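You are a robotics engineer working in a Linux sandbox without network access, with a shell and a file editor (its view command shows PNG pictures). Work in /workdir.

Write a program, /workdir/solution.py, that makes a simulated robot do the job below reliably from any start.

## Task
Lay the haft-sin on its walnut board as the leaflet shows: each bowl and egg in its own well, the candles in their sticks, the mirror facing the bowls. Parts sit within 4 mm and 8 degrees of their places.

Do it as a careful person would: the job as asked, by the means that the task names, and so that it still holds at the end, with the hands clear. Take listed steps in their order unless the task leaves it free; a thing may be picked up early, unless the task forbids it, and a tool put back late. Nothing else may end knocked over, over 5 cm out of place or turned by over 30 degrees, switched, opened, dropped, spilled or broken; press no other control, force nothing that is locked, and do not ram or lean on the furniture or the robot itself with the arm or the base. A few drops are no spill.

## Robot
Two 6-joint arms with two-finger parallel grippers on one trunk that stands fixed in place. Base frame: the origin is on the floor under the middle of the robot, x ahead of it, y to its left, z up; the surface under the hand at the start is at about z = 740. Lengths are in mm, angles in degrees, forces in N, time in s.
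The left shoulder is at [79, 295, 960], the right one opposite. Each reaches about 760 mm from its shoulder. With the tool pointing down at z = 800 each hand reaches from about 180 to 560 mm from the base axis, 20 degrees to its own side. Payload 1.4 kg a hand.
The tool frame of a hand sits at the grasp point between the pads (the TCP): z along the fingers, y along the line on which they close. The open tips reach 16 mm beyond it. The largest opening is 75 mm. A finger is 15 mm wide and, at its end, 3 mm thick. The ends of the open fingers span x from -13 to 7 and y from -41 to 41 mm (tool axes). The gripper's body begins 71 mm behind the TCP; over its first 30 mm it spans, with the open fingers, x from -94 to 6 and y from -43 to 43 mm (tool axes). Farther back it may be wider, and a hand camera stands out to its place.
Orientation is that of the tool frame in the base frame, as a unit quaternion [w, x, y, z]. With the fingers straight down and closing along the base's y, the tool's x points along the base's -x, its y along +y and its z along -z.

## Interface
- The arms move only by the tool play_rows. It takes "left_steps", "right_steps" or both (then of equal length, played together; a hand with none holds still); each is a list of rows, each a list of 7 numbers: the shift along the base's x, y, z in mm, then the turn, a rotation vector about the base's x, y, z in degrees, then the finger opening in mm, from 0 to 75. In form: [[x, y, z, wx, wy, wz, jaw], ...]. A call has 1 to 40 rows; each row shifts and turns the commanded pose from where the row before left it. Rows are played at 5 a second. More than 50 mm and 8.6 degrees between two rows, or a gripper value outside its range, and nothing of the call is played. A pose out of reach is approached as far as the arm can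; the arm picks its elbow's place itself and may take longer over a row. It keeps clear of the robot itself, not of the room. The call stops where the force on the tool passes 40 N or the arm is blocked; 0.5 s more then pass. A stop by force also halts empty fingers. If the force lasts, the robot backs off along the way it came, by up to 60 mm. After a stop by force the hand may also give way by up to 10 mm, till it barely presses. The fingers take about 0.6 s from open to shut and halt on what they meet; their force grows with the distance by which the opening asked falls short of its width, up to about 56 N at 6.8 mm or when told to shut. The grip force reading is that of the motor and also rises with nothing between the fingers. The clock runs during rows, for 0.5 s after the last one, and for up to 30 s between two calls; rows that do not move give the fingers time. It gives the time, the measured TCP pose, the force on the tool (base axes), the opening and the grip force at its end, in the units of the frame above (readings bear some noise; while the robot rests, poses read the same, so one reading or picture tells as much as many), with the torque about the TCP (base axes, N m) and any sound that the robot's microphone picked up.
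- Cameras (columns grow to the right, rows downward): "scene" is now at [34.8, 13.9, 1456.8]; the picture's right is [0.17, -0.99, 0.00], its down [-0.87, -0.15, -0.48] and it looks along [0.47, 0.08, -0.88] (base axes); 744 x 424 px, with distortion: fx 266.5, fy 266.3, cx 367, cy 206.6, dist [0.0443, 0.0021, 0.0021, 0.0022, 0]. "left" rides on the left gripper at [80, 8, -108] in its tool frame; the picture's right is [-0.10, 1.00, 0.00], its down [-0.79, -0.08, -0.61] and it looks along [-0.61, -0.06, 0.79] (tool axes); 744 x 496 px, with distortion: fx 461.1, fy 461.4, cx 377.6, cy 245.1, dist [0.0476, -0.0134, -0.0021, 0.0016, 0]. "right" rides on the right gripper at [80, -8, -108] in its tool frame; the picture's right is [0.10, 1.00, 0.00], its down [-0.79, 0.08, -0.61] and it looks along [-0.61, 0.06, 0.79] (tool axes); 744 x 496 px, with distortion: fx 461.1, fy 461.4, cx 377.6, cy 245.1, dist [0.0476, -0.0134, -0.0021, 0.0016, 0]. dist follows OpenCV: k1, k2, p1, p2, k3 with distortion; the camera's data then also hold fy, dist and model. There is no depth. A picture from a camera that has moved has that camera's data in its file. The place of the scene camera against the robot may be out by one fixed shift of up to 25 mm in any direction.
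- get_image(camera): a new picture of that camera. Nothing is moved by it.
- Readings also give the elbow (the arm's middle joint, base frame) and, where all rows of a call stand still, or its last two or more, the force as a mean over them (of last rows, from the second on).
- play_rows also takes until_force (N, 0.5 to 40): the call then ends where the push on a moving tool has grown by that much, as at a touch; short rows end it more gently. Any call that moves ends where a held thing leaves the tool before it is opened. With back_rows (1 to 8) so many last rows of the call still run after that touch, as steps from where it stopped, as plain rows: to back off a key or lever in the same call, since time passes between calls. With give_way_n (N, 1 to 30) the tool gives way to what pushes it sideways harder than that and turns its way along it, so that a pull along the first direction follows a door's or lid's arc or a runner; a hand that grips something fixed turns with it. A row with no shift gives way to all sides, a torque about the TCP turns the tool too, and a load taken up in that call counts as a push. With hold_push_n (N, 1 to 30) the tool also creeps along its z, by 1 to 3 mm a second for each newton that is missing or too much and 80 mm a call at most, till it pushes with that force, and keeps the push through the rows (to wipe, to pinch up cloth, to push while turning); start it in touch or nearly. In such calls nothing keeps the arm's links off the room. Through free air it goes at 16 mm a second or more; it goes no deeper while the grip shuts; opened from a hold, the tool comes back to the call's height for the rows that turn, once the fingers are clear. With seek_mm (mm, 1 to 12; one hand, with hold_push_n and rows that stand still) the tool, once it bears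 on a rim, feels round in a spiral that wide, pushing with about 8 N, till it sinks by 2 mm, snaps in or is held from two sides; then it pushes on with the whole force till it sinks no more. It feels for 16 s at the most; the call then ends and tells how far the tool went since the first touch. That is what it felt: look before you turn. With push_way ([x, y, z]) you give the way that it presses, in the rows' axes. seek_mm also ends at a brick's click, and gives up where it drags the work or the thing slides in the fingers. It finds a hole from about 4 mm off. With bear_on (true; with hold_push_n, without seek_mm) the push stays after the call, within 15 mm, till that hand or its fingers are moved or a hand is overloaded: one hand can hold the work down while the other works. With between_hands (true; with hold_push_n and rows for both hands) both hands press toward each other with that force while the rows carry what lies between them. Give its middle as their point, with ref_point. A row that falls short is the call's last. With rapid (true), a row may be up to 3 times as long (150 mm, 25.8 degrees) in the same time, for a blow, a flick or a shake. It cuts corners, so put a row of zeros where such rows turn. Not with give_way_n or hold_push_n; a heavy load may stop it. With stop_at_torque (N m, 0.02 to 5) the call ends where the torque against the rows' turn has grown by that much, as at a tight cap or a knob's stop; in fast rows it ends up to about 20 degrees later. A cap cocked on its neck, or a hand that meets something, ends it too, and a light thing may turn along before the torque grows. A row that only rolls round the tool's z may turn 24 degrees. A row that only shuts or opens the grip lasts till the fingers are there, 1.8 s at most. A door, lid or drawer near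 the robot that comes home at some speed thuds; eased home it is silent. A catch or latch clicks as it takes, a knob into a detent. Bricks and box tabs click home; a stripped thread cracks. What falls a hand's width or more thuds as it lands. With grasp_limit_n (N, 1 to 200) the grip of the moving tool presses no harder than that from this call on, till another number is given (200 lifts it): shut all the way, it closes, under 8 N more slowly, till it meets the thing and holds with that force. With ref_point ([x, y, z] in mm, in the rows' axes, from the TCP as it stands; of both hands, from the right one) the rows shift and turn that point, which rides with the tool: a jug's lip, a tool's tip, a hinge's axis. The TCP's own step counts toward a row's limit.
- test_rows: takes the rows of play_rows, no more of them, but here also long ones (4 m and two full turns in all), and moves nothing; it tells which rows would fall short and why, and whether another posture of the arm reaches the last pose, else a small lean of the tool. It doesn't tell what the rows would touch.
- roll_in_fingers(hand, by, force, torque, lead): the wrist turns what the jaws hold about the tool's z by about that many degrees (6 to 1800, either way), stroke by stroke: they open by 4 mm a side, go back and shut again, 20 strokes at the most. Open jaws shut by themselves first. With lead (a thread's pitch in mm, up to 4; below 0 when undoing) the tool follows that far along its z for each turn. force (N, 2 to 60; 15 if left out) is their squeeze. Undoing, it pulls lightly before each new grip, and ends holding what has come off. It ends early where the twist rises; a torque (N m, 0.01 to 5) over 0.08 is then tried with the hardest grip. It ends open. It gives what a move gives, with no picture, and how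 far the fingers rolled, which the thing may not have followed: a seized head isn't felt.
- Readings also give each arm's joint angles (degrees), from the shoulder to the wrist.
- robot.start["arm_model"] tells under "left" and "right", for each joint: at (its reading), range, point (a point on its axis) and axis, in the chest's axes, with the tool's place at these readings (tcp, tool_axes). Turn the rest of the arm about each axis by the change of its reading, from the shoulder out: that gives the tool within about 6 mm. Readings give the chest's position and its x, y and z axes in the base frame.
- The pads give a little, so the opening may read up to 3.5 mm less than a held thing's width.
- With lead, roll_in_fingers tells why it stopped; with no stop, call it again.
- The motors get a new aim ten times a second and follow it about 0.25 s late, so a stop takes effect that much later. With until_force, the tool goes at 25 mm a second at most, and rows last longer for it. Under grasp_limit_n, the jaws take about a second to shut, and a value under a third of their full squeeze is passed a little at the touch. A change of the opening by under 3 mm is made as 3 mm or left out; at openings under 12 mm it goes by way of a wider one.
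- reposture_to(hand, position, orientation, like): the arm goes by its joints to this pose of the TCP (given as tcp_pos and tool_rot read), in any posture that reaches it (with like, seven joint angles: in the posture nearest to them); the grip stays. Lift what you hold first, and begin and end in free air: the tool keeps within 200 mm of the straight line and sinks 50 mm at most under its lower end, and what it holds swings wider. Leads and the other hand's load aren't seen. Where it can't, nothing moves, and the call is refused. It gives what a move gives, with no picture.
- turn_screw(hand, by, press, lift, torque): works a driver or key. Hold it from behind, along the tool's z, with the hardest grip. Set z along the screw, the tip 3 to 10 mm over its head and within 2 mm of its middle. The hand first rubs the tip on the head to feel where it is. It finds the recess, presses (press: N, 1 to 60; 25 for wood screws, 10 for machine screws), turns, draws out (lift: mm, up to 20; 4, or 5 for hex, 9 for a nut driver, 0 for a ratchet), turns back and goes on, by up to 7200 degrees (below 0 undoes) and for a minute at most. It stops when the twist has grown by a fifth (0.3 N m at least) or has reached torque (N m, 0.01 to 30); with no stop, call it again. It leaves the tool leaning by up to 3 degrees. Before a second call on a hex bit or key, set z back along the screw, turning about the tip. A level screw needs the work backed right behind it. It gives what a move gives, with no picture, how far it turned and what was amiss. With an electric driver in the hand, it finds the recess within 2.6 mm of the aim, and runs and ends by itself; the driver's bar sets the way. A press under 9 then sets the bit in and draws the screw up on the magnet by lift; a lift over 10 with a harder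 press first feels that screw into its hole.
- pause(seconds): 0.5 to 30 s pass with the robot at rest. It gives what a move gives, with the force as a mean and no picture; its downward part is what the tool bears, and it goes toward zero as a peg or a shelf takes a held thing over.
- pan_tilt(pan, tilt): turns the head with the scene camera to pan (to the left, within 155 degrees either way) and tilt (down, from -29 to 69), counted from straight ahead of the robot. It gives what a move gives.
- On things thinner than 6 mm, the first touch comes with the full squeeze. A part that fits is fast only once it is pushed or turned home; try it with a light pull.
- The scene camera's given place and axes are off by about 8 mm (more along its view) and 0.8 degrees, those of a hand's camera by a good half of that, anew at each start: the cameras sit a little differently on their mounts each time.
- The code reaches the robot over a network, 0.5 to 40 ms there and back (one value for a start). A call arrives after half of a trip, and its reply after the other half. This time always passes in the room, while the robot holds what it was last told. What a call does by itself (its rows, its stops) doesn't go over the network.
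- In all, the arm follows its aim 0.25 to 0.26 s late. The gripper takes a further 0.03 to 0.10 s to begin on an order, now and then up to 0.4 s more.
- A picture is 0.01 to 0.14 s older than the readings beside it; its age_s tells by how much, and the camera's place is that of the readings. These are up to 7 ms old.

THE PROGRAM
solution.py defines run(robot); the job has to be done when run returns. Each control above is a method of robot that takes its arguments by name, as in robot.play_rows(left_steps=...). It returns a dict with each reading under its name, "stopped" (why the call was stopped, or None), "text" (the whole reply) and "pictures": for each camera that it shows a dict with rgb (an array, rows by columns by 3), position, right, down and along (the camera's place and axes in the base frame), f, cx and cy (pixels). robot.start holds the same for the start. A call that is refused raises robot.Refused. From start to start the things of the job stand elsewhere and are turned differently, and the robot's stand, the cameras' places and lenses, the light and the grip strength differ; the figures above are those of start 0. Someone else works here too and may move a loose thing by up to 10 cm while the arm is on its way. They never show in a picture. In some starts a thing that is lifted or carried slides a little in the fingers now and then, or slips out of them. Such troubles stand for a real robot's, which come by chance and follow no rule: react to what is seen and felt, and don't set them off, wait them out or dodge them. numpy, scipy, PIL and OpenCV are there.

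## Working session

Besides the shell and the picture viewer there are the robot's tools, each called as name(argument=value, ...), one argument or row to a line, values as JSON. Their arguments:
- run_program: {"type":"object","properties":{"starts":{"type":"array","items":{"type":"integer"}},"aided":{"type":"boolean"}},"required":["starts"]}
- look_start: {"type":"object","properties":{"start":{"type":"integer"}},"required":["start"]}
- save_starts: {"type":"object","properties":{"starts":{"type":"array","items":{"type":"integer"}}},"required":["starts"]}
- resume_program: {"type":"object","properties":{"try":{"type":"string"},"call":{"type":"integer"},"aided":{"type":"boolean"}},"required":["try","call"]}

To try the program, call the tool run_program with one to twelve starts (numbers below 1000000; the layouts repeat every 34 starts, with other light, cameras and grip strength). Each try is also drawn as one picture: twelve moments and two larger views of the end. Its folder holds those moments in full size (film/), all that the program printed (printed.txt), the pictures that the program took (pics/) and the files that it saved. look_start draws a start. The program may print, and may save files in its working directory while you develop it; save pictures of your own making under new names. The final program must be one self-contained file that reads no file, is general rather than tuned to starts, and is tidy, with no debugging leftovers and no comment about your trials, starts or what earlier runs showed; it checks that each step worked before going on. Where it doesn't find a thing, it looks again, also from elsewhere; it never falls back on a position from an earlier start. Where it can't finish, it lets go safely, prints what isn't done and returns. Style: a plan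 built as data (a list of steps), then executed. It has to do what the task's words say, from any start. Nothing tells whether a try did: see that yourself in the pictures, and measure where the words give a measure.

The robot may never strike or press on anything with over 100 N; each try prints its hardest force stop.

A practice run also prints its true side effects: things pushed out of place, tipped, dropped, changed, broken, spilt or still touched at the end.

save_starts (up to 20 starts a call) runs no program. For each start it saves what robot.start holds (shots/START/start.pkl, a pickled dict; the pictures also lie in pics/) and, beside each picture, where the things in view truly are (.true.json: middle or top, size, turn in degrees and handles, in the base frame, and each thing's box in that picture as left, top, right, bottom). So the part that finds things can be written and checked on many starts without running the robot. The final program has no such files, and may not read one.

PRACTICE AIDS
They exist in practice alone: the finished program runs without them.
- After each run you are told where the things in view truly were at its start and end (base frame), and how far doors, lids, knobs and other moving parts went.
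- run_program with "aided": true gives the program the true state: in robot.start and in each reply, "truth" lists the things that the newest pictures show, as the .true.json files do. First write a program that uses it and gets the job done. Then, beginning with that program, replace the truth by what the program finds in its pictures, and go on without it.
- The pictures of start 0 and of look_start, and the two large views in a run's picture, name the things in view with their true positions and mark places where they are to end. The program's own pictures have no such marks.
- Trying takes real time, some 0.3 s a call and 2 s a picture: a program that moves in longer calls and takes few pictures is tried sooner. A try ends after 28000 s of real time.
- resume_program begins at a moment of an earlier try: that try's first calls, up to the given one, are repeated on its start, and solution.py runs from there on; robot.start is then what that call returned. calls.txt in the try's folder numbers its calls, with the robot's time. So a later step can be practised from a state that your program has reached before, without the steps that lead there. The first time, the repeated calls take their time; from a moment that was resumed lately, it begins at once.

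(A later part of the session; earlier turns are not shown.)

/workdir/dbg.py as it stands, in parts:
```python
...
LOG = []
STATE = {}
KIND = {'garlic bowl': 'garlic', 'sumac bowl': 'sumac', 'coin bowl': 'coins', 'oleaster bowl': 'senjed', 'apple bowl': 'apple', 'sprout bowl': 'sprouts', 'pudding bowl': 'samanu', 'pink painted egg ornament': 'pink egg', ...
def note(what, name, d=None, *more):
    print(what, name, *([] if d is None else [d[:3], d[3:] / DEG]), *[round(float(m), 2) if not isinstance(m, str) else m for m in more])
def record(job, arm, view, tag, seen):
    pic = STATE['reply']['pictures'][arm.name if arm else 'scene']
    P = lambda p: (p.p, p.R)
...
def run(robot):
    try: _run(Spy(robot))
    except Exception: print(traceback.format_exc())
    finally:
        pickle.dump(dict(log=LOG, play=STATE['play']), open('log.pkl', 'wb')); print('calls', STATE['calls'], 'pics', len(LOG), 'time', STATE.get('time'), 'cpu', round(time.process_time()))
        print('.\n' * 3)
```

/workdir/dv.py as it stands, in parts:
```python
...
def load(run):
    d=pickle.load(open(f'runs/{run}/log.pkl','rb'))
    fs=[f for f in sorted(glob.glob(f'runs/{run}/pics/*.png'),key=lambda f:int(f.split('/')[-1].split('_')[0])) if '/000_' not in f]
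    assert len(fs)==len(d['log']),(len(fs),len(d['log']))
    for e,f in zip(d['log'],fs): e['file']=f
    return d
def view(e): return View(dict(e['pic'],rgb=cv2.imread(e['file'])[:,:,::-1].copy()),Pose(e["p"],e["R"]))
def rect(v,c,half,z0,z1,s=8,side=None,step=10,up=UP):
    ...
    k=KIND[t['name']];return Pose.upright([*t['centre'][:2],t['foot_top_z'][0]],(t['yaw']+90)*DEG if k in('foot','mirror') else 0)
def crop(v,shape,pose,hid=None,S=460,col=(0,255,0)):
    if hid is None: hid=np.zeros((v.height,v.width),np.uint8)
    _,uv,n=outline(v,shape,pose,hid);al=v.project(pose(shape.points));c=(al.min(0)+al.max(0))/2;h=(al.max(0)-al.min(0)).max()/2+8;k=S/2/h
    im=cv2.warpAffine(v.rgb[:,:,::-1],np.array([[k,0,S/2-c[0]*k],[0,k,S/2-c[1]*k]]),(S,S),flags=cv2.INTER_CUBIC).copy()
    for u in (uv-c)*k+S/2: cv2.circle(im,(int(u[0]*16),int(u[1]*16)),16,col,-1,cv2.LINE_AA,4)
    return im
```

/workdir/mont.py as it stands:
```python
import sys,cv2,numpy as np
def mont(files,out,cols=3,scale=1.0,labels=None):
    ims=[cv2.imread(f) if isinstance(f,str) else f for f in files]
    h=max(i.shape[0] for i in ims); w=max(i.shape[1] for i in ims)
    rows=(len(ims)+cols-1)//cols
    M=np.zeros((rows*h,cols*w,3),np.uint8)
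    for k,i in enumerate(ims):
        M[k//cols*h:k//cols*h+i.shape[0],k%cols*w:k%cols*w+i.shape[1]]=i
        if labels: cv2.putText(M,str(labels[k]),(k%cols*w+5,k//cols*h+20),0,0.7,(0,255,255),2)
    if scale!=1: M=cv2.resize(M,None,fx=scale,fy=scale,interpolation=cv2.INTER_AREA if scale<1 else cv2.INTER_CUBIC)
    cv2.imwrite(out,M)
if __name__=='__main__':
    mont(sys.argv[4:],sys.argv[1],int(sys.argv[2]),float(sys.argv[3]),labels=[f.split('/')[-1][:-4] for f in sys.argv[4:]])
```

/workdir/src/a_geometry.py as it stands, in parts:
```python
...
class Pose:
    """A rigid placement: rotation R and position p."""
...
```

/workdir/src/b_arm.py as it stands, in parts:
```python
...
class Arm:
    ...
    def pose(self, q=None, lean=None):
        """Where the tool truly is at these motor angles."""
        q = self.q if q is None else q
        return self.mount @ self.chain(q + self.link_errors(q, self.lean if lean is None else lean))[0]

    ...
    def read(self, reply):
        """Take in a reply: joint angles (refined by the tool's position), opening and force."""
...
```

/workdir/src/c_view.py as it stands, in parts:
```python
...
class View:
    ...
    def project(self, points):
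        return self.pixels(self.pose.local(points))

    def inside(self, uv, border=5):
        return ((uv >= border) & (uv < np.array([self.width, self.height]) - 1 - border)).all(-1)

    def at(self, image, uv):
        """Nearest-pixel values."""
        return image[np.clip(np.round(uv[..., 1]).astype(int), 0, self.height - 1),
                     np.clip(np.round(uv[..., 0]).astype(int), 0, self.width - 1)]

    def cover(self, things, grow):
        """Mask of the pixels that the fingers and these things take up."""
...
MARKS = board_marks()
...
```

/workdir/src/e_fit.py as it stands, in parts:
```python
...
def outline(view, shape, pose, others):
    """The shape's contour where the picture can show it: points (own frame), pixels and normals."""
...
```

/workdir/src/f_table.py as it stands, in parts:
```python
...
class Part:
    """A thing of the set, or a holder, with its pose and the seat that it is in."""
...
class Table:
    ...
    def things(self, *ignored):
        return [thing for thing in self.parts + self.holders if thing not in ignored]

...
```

```bash
cd /workdir; sed -n '22,135p' runs/008_start33/printed.txt | cut -c1-110; python3 - <<'E'
import pickle,numpy as np
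d=pickle.load(open('runs/008_start2/log.pkl','rb'))
for c,n,k,r in d['play'][-3:]:
    print(c,np.round(k['left_steps'],2).tolist(),r['left_joint angles'],r['left_tcp_pos'],r['left_wrist_force'],r['time_s'])
print(d['play'][-1][3]['text'][:600])
E
```

```text
== left stick right 30 10 left stick 43 1
#19 c42 pre stick [ 0.6  0.  -0.1] [ 0.1 -0.1 -0.1] 108.0
refit stick [ 1.5 -0.3 -0.3] [ 0. -0. -0.] 0.73
grasp stick [0.6 0.3 0.8] [ 0.2 -0.5  0.1] 1.12 26.3
#20 c48 grip stick [-0.4 -0.1 -0.7] [-0.1  0.2 -0. ] 64.0
gripped stick [-3.1  1.1  0.2] [-0.2 -0.8  0.1] 0.65
#21 c51 hover left stick [-0.7 -0.6 -0.7] [-0.1  0.   0.1] 33.0
hold stick [ 0.2 -0.5 -0.8] [ 0.2 -0.1 -0.1] 0.75
aimed left stick [-0.3 -0.1  8.4] [ 0.1  0.  -0. ] 0.0
  down  [0.6 0.2 4.1] [ 0.2 -0.3 -0. ] 0.19 -2.4 -2.8 0.2
  down  [0.9 0.5 0. ] [ 0.2 -0.2 -0. ] 1.56 0.7 0.7 0.5
  down  [ 0.8  0.5 -1.1] [ 0.2 -0.2 -0. ] 2.8 -0.2 0.0 3.1
#22 c61 seated left stick
hold stick [-1.5  0.1  1.2] [ 0.  -0.6 -0.1] 0.66
#23 c65 left left stick
refit stick [2.6 2.1 0.1] [ 0. -0. -0.] 0.63
== right stick right 15 -15 right stick 23 0
#24 c67 pre stick
refit stick [ 3.  -1.  -0.2] [-0. -0. -0.] 0.71
grasp stick [-0.  -0.3 -0.1] [-0.3 -0.7 -0. ] 0.56 26.6
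#25 c74 grip stick
gripped stick [-2.   0.   0.4] [ 0.1 -1.2 -0. ] 0.67
#26 c77 hover right stick [-1.   0.9  0.1] [0.1 0.  0.2] 41.0
hold stick [2.4 0.2 3.3] [-0.2  0.4  0. ] 0.67
aimed right stick [-0.3  0.5  9.7] [-0.1  0.1  0.2] 0.01
  down  [0.5 0.5 6.7] [ 0.  -0.  -0.1] 0.37 0.7 1.7 1.9
  down  [0.1 0.6 2.3] [ 0.   0.1 -0.3] 0.2 0.5 0.8 0.1
  down  [0.1 0.6 0.6] [ 0.   0.1 -0.3] 2.05 -0.1 -0.2 3.4
  down  [0.3 0.7 0.3] [ 0.   0.1 -0.3] 5.72 0.1 1.1 7.7
  down  [ 0.6  0.9 -0.2] [ 0.1  0.1 -0.2] 9.14 0.1 0.7 9.8
  down  [ 0.5  0.9 -0.5] [ 0.1  0.1 -0.2] 12.83 1.1 -0.2 10.7
#27 c87 seated right stick [-1.1 -0.4  1. ] [ 0.1 -0.1  0. ] 41.0
hold stick [-2.1 -0.1  2.5] [-0.  -0.3 -0. ] 0.75
#28 c91 left right stick [ 0.  -0.3 -0.9] [-0.1  0.2 -0.1] 53.0
refit stick [ 0.6 -1.3 -0. ] [ 0. -0. -0.] 0.67
== foot right 10 0 foot -2 5
#29 c93 pre foot
refit foot [ 1.8 -0.4  0. ] [-0.  -0.   0.4] 0.94
grasp foot [-0.4 -0.4  0. ] [-0.  -0.5 -0.1] 0.87 49.6
#30 c99 grip foot
gripped foot [-1.5 -0.   0.3] [-0.1 -0.9 -0.3] 0.9
#31 c102 hover foot
hold foot [ 0.2 -0.2  2.5] [-0.   0.4  0.2] 0.81
aimed foot [-0.6  0.   9. ] [-0.4  0.6 -0. ] 0.06
  down  [-0.7 -0.4  6.5] [-0.5  0.6  0.1] 0.94 -0.8 -0.9 4.0
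  down  [-0.8 -0.4  6. ] [-0.4  0.7  0.1] 4.87 -1.6 -0.5 4.9
  down  [-0.9 -0.4  5.9] [-0.4  0.7  0.1] 9.09 -0.5 0.3 5.9
  down  [-0.8 -0.3  5.6] [-0.5  0.7  0.1] 13.29 2.0 0.1 8.7
#32 c113 stuck foot
#33 c115 hover foot
hold foot [-0.1  0.2  0.1] [-0.2  0.   0.1] 0.83
aimed foot [-1.  -0.9  7.6] [-0.5  0.6 -0. ] -0.01
  down  [-0.9 -0.9  7. ] [-0.5  0.6 -0. ] 2.69 3.6 2.9 7.4
  down  [-0.7 -0.8  6.4] [-0.4  0.5 -0. ] 6.26 4.1 3.5 9.4
  down  [-1.2 -1.2  6. ] [-0.5  0.6 -0. ] 10.3 -2.0 -2.7 6.1
#34 c125 stuck foot
#35 c127 hover foot
hold foot [-0.4  0.2 -0. ] [-0.1 -0.8 -0. ] 0.87
aimed foot [-1.  -1.2  7.7] [ 0. -0.  0.] 0.02
  down  [-0.6 -1.   6.9] [-0.  -0.1 -0. ] 2.13 0.4 0.2 4.3
  down  [-0.6 -1.   6.4] [-0.1 -0.  -0.1] 5.58 2.0 3.1 6.0
  down  [-0.1 -0.7  6.2] [ 0.  -0.1 -0.1] 9.65 4.0 2.7 10.1
  down  [-0.1 -0.8  5.8] [-0.  -0.1 -0. ] 13.62 2.3 1.6 10.0
#36 c138 stuck foot
#37 c140 hover foot
hold foot [-0.1 -0.2 -0.2] [ 0.1 -0.8 -0.1] 0.79
aimed foot [-0.8 -1.3  9.2] [ 0.1 -0.1 -0.1] -0.04
  down  [ 0.  -0.5  7.1] [-0.  -0.2 -0. ] 3.87 3.6 3.8 6.4
  down  [ 0.2 -0.4  6.9] [-0.2 -0.5  0.1] 5.61 4.5 3.5 8.9
  down  [-0.2 -0.6  5.9] [-0.2 -0.5  0.1] 9.14 -2.7 -2.4 7.1
  down  [-0.2 -0.6  5.7] [-0.2 -0.5  0.1] 13.42 -0.3 0.4 7.9
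#38 c152 stuck foot
#39 c154 hover foot
hold foot [-0.   0.  -0.1] [ 0.  -0.2  0.1] 0.78
aimed foot [-0.5 -1.1  8.2] [ 0.2 -0.2 -0.1] -1.71
  down  [-0.  -0.5  7.1] [ 0.1 -0.2 -0.1] 3.95 4.6 3.3 6.3
  down  [ 0.1 -0.5  6.9] [ 0.2 -0.2 -0.1] 5.48 3.2 3.1 6.8
  down  [ 0.1 -0.4  6.4] [ 0.2 -0.3 -0.1] 9.33 4.8 2.0 8.7
  down  [-0.  -0.4  5.9] [ 0.3 -0.4 -0.1] 13.35 3.9 1.7 10.6
#40 c167 stuck foot
#41 c169 hover foot
hold foot [-0.2 -0.1 -0.1] [ 0.1 -0.7 -0. ] 0.77
aimed foot [ 1.8  1.5 12.5] [ 0.8 -1.1  0. ] -0.03
  down  [0.8 0.6 7.1] [ 0.5 -0.8  0. ] 1.09 3.7 2.4 4.6
  down  [0.8 0.7 6.6] [ 0.5 -0.8 -0. ] 4.4 4.1 3.3 6.9
  down  [1.1 0.9 6.4] [ 0.6 -0.9 -0. ] 8.65 5.0 3.5 9.2
  down  [0.8 0.6 5.7] [ 0.5 -0.9 -0. ] 12.27 2.6 1.8 8.7
#42 c182 stuck foot
#43 c184 seated foot
hold foot [ 0.   0.  -0.3] [ 0.  -0.2 -0.1] 0.77
#44 c188 left foot
refit foot [ 3.5 -1.5  0.1] [ 0.   0.  -0.2] 0.61
== left candle right 30 9 left candle 43 1
#45 c190 pre candle
refit candle [-0.5 -0.3 -0.1] [-0. -0. -0.] 0.98
grasp candle [ 1.1 -0.1  0.4] [ 0.2 -0.6 -0.2] 0.87 15.2
#46 c199 grip candle
gripped candle [-0.5  0.5  0.1] [-0.6  0.1  0.3] 0.9
#47 c202 hover left candle
hold candle [-2.1  0.1  1. ] [-0.1 -2.   0.1] 0.95
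refit stick [-3.1 -2.4 -0.3] [ 0. -0. -0.] 0.89
aimed left candle [-0.1 -0.4 19.4] [ 0.3 -0.2  0.1] -1.69
  down  [ 0.7  0.6 18.4] [ 0.4 -0.4  0.1] 2.01 0.9 1.2 2.0
  down  [ 1.4  1.5 15.5] [ 0.5 -0.5  0.1] 1.16 1.0 0.4 2.9
  down  [ 1.4  1.7 15.1] [ 0.5 -0.5  0.2] 5.09 1.1 0.4 3.0
  down  [ 2.1  2.3 14.2] [ 0.6 -0.6  0.2] 8.21 0.7 0.2 2.6
  down  [ 1.9  2.2 10.8] [ 0.6 -0.6  0.2] 8.81 -1.0 -0.7 3.2
  down  [ 3.5  3.7 10.9] [ 0.9 -0.9  0.2] 12.98 1.0 0.3 3.9
#48 c213 seated left candle
hold candle [-0.3 -0.1  0.1] [ 0.1 -0.2 -0. ] 0.97
#49 c217 left left candle
refit candle [0.7 0.4 0.1] [-0. -0. -0.] 0.81
== right candle right 20 -2 right candle 23 0
#50 c219 pre candle
173 [[-0.45, -0.63, -3.98, 0.01, 0.03, -0.21, 0.0], [0.0, 0.0, 0.0, 0.0, 0.0, 0.0, 0.0]] [22.7, 60.9, 0.0, 58.5, 33.7, 101.9, 21.7] [588.7, 98.5, 787.6] [-0.6, -0.2, 4.9] 249.9
174 [[-0.38, -0.48, -3.94, 0.02, 0.01, -0.17, 0.0], [0.0, 0.0, 0.0, 0.0, 0.0, 0.0, 0.0]] [22.7, 60.9, 0.0, 58.6, 33.7, 101.9, 21.7] [588.7, 98.5, 787.4] [-1.4, -0.4, 6.1] 250.9
175 [[-0.38, -0.38, -3.94, 0.01, 0.01, -0.14, 0.0], [0.0, 0.0, 0.0, 0.0, 0.0, 0.0, 0.0]] [22.8, 61.7, 0.0, 58.8, 32.5, 102.0, 21.7] [589.9, 97.9, 780.3] [0.2, 0.0, 0.5] 251.9
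time_s: 251.9
left_tcp_pos: [589.9, 97.9, 780.3]
left_tool_rot: [0.254, -0.015, 0.967, 0.006]
left_wrist_force: [0.2, 0.0, 0.5]
left_moment: [0.05, -0.01, 0.04]
left_gripper_width: 49.7
left_finger_force: 34.4
left_joint angles: [22.8, 61.7, 0.0, 58.8, 32.5, 102.0, 21.7]
left_elbow: [293.0, 202.0, 1085.0]
right_tcp_pos: [231.6, -497.3, 995.4]
right_tool_rot: [0.095, 0.39, 0.915, -0.035]
right_wrist_force: [-0.1, 0.0, 0.5]
right_moment: [0.0, -0.02, -0.01]
right_gripper_width: 74.6
right_finger_force: 0.0
right_joint angles: [-49.2, -3.4, 0.0, 103.5, 68.3, 88.8, -3.0]
right_elbow: [63.1, -303.1
```

```bash
cd /workdir; python3 - <<'E'
s=open('dv.py').read()
s=s[:s.index('def crop(')]
s=s.replace('''Pose(e["p"],e["R"]))''','''Pose(e["p"],e["R"]),[Pose(*f) for f in e.get("fingers",())])''')
s+='''def things(e): return [Part(k,Pose(p,R)) for k,p,R in e['things'] or ()]
def dots(im,uv,col,r=1.):
    for u in uv:
        if np.abs(u).max()<5000: cv2.circle(im,(int(u[0]*16),int(u[1]*16)),int(16*r),col,-1,cv2.LINE_AA,4)
def crop(v,shape,pose,others=(),S=460,col=(0,255,0),pad=8):
    _,uv,n=outline(v,shape,pose,others);al=v.project(pose(shape.points));c=(al.min(0)+al.max(0))/2;h=(al.max(0)-al.min(0)).max()/2+pad;k=S/2/h
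    im=cv2.warpAffine(v.rgb[:,:,::-1],np.array([[k,0,S/2-c[0]*k],[0,k,S/2-c[1]*k]]),(S,S),flags=cv2.INTER_CUBIC).copy()
    dots(im,(uv-c)*k+S/2,col);return im
def over(e,k=1.25,rows=400,T=None,flip=False):
    v=view(e);im=cv2.resize(v.rgb[:rows,:,::-1],None,fx=k,fy=k,interpolation=cv2.INTER_CUBIC).copy();T=T or things(e);o=(k-1)/2
    if e['board']:
        uv=v.project(Pose(*e['board'])(MARKS[0]));dots(im,uv[v.at(v.cover(T,0),uv)==0]*k+o,(255,255,0),.8)
    for t in T: dots(im,outline(v,t.shape,t.pose,[u for u in T if u is not t])[1]*k+o,(0,255,0),.7)
    return im
def show(run,idx,cols=2,k=1.25,rows=400):
    L=load(run)['log'];mont([over(L[i],k,rows) for i in idx],'v/m.png',cols,1,[f"{i} {L[i]['tag']}" for i in idx])
'''
open('dv.py','w').write(s)
s=open('dbg.py').read()
s=s.replace("STATE = {}\n","STATE = {}\nOUT = open('log.txt', 'w', buffering=1)\n_print = print\ndef print(*a, **k):\n    _print(*a, **k, file=OUT)\n")
s=s.replace("        print('.\\n' * 3)\n","")
open('dbg.py','w').write(s)
E
python3 -c "
from dv import *
show('008_start33',[20,21,23,31,44,47,59,66])"
```

```text
(no output)
```

View /workdir/v/m.png

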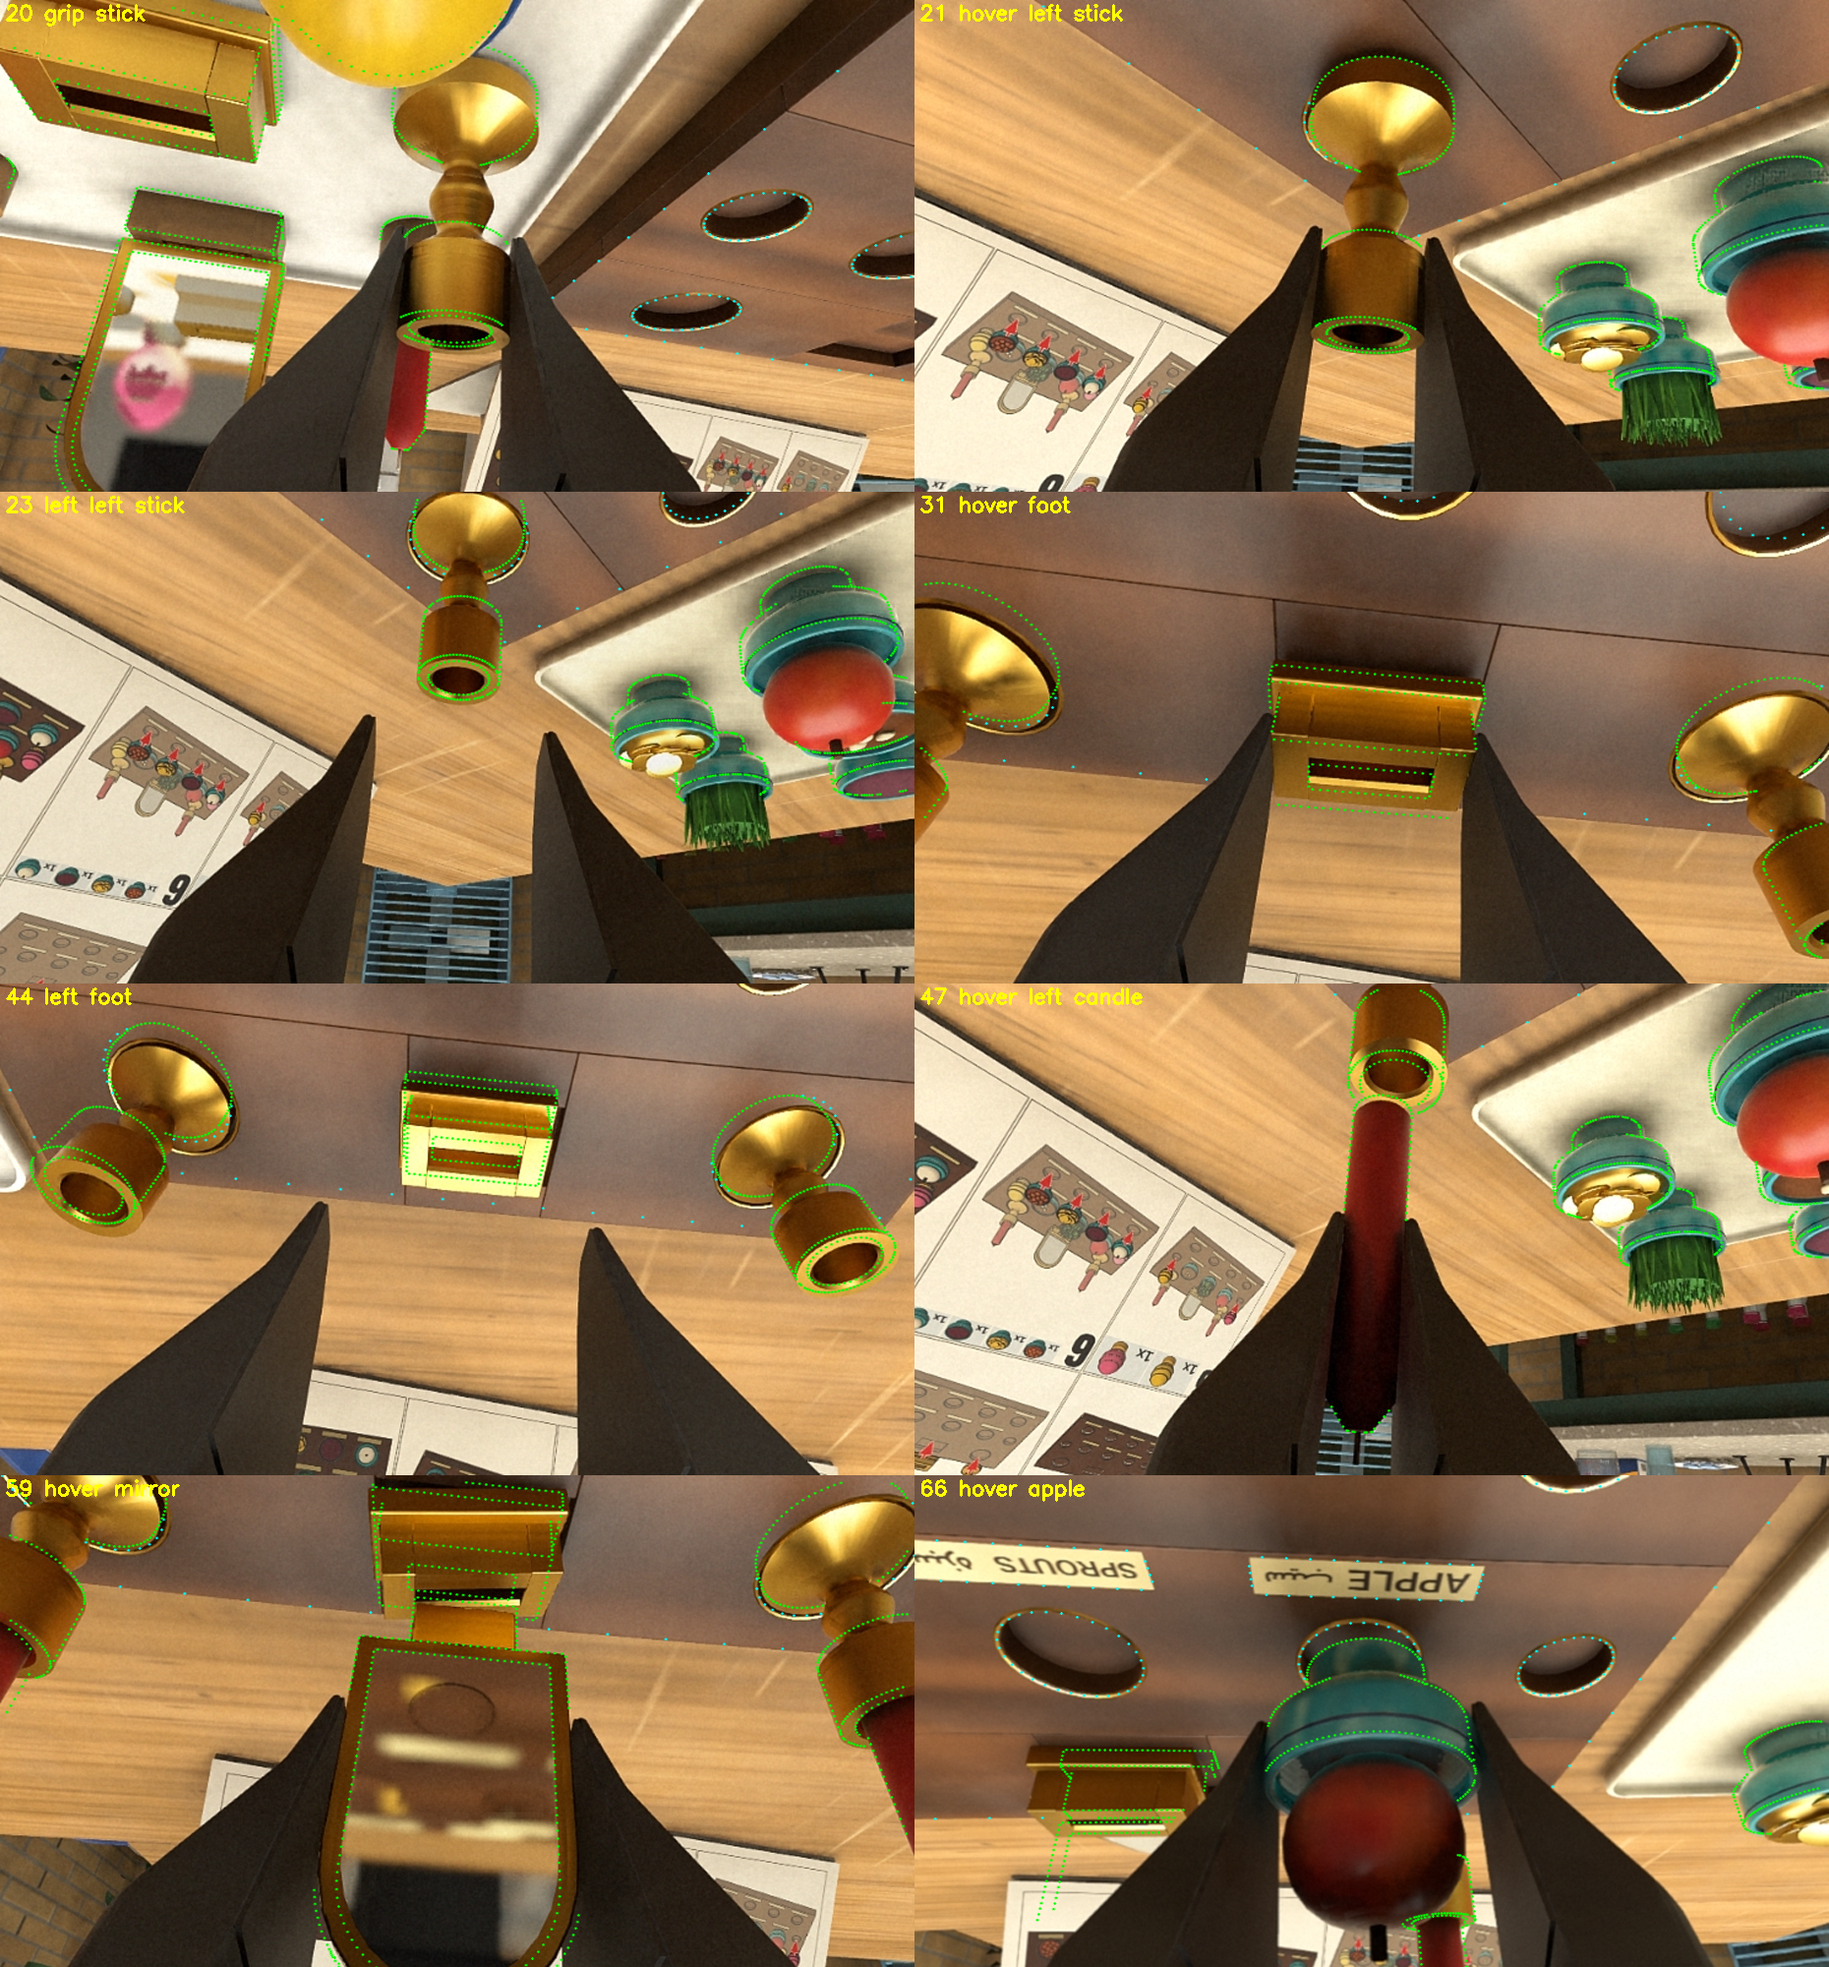

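```bash
cd /workdir; cat > t.py <<'E'
from dv import *
s=4;X,Y=np.meshgrid(125-np.arange(250*s)/s,180-np.arange(360*s)/s,indexing='ij');acc=[]
for run in('008_start33','008_start0','008_start2'):
    L=load(run)['log']
    for e in L[1:19]:
        if e['tracked']:
            v=view(e);uv=v.project(Pose(*e['board'])(np.stack([X,Y,0*X],-1))).astype(np.float32)
            g=v.log[...,1];d=cv2.remap(g-cv2.medianBlur((g*40).astype(np.uint8),7)/40-.012,uv,None,cv2.INTER_CUBIC)
            ok=v.inside(uv)&(v.at(v.cover([],6),uv)==0);acc.append(np.where(ok,d,np.nan).astype(np.float32))
m=np.nanmean(acc,0);im=cv2.cvtColor(np.clip(128+np.nan_to_num(m)*700,0,255).astype(np.uint8),cv2.COLOR_GRAY2BGR)
for x in range(-120,125,20): cv2.putText(im,str(x),(0,(125-x)*s+4),0,.45,(0,0,255),1)
for y in range(-160,180,20): cv2.putText(im,str(y),((180-y)*s-10,12),0,.45,(0,0,255),1)
cv2.imwrite('v/m.png',im)
from scipy.signal import find_peaks
p=-np.nanmean(m[:,60:-60],1);print([(X[i,0],round(float(p[i]),3)) for i in find_peaks(p,.012)[0]])
for a,b in((102,112),(48,60),(28,36),(-50,-42),(-114,-111)):
    p=-np.nanmean(m[(X[:,0]>a)&(X[:,0]<b)],0);print(a,b,[(float(Y[0,i]),round(float(p[i]),3)) for i in find_peaks(p,.02)[0]])
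E
python3 t.py 2>&1 | grep -v Warn
```

```text
[(np.float64(94.5), 0.02), (np.float64(44.75), 0.068), (np.float64(-26.25), 0.023), (np.float64(-29.0), 0.053), (np.float64(-35.25), 0.079), (np.float64(-101.75), 0.058), (np.float64(-105.25), 0.048), (np.float64(-106.25), 0.06)]
102 112 [(28.5, 0.045), (-28.5, 0.055), (-171.0, 0.048)]
48 60 [(170.25, 0.02), (28.0, 0.049), (-28.5, 0.063)]
28 36 [(170.0, 0.027)]
-50 -42 []
-114 -111 [(-167.0, 0.028)]
```

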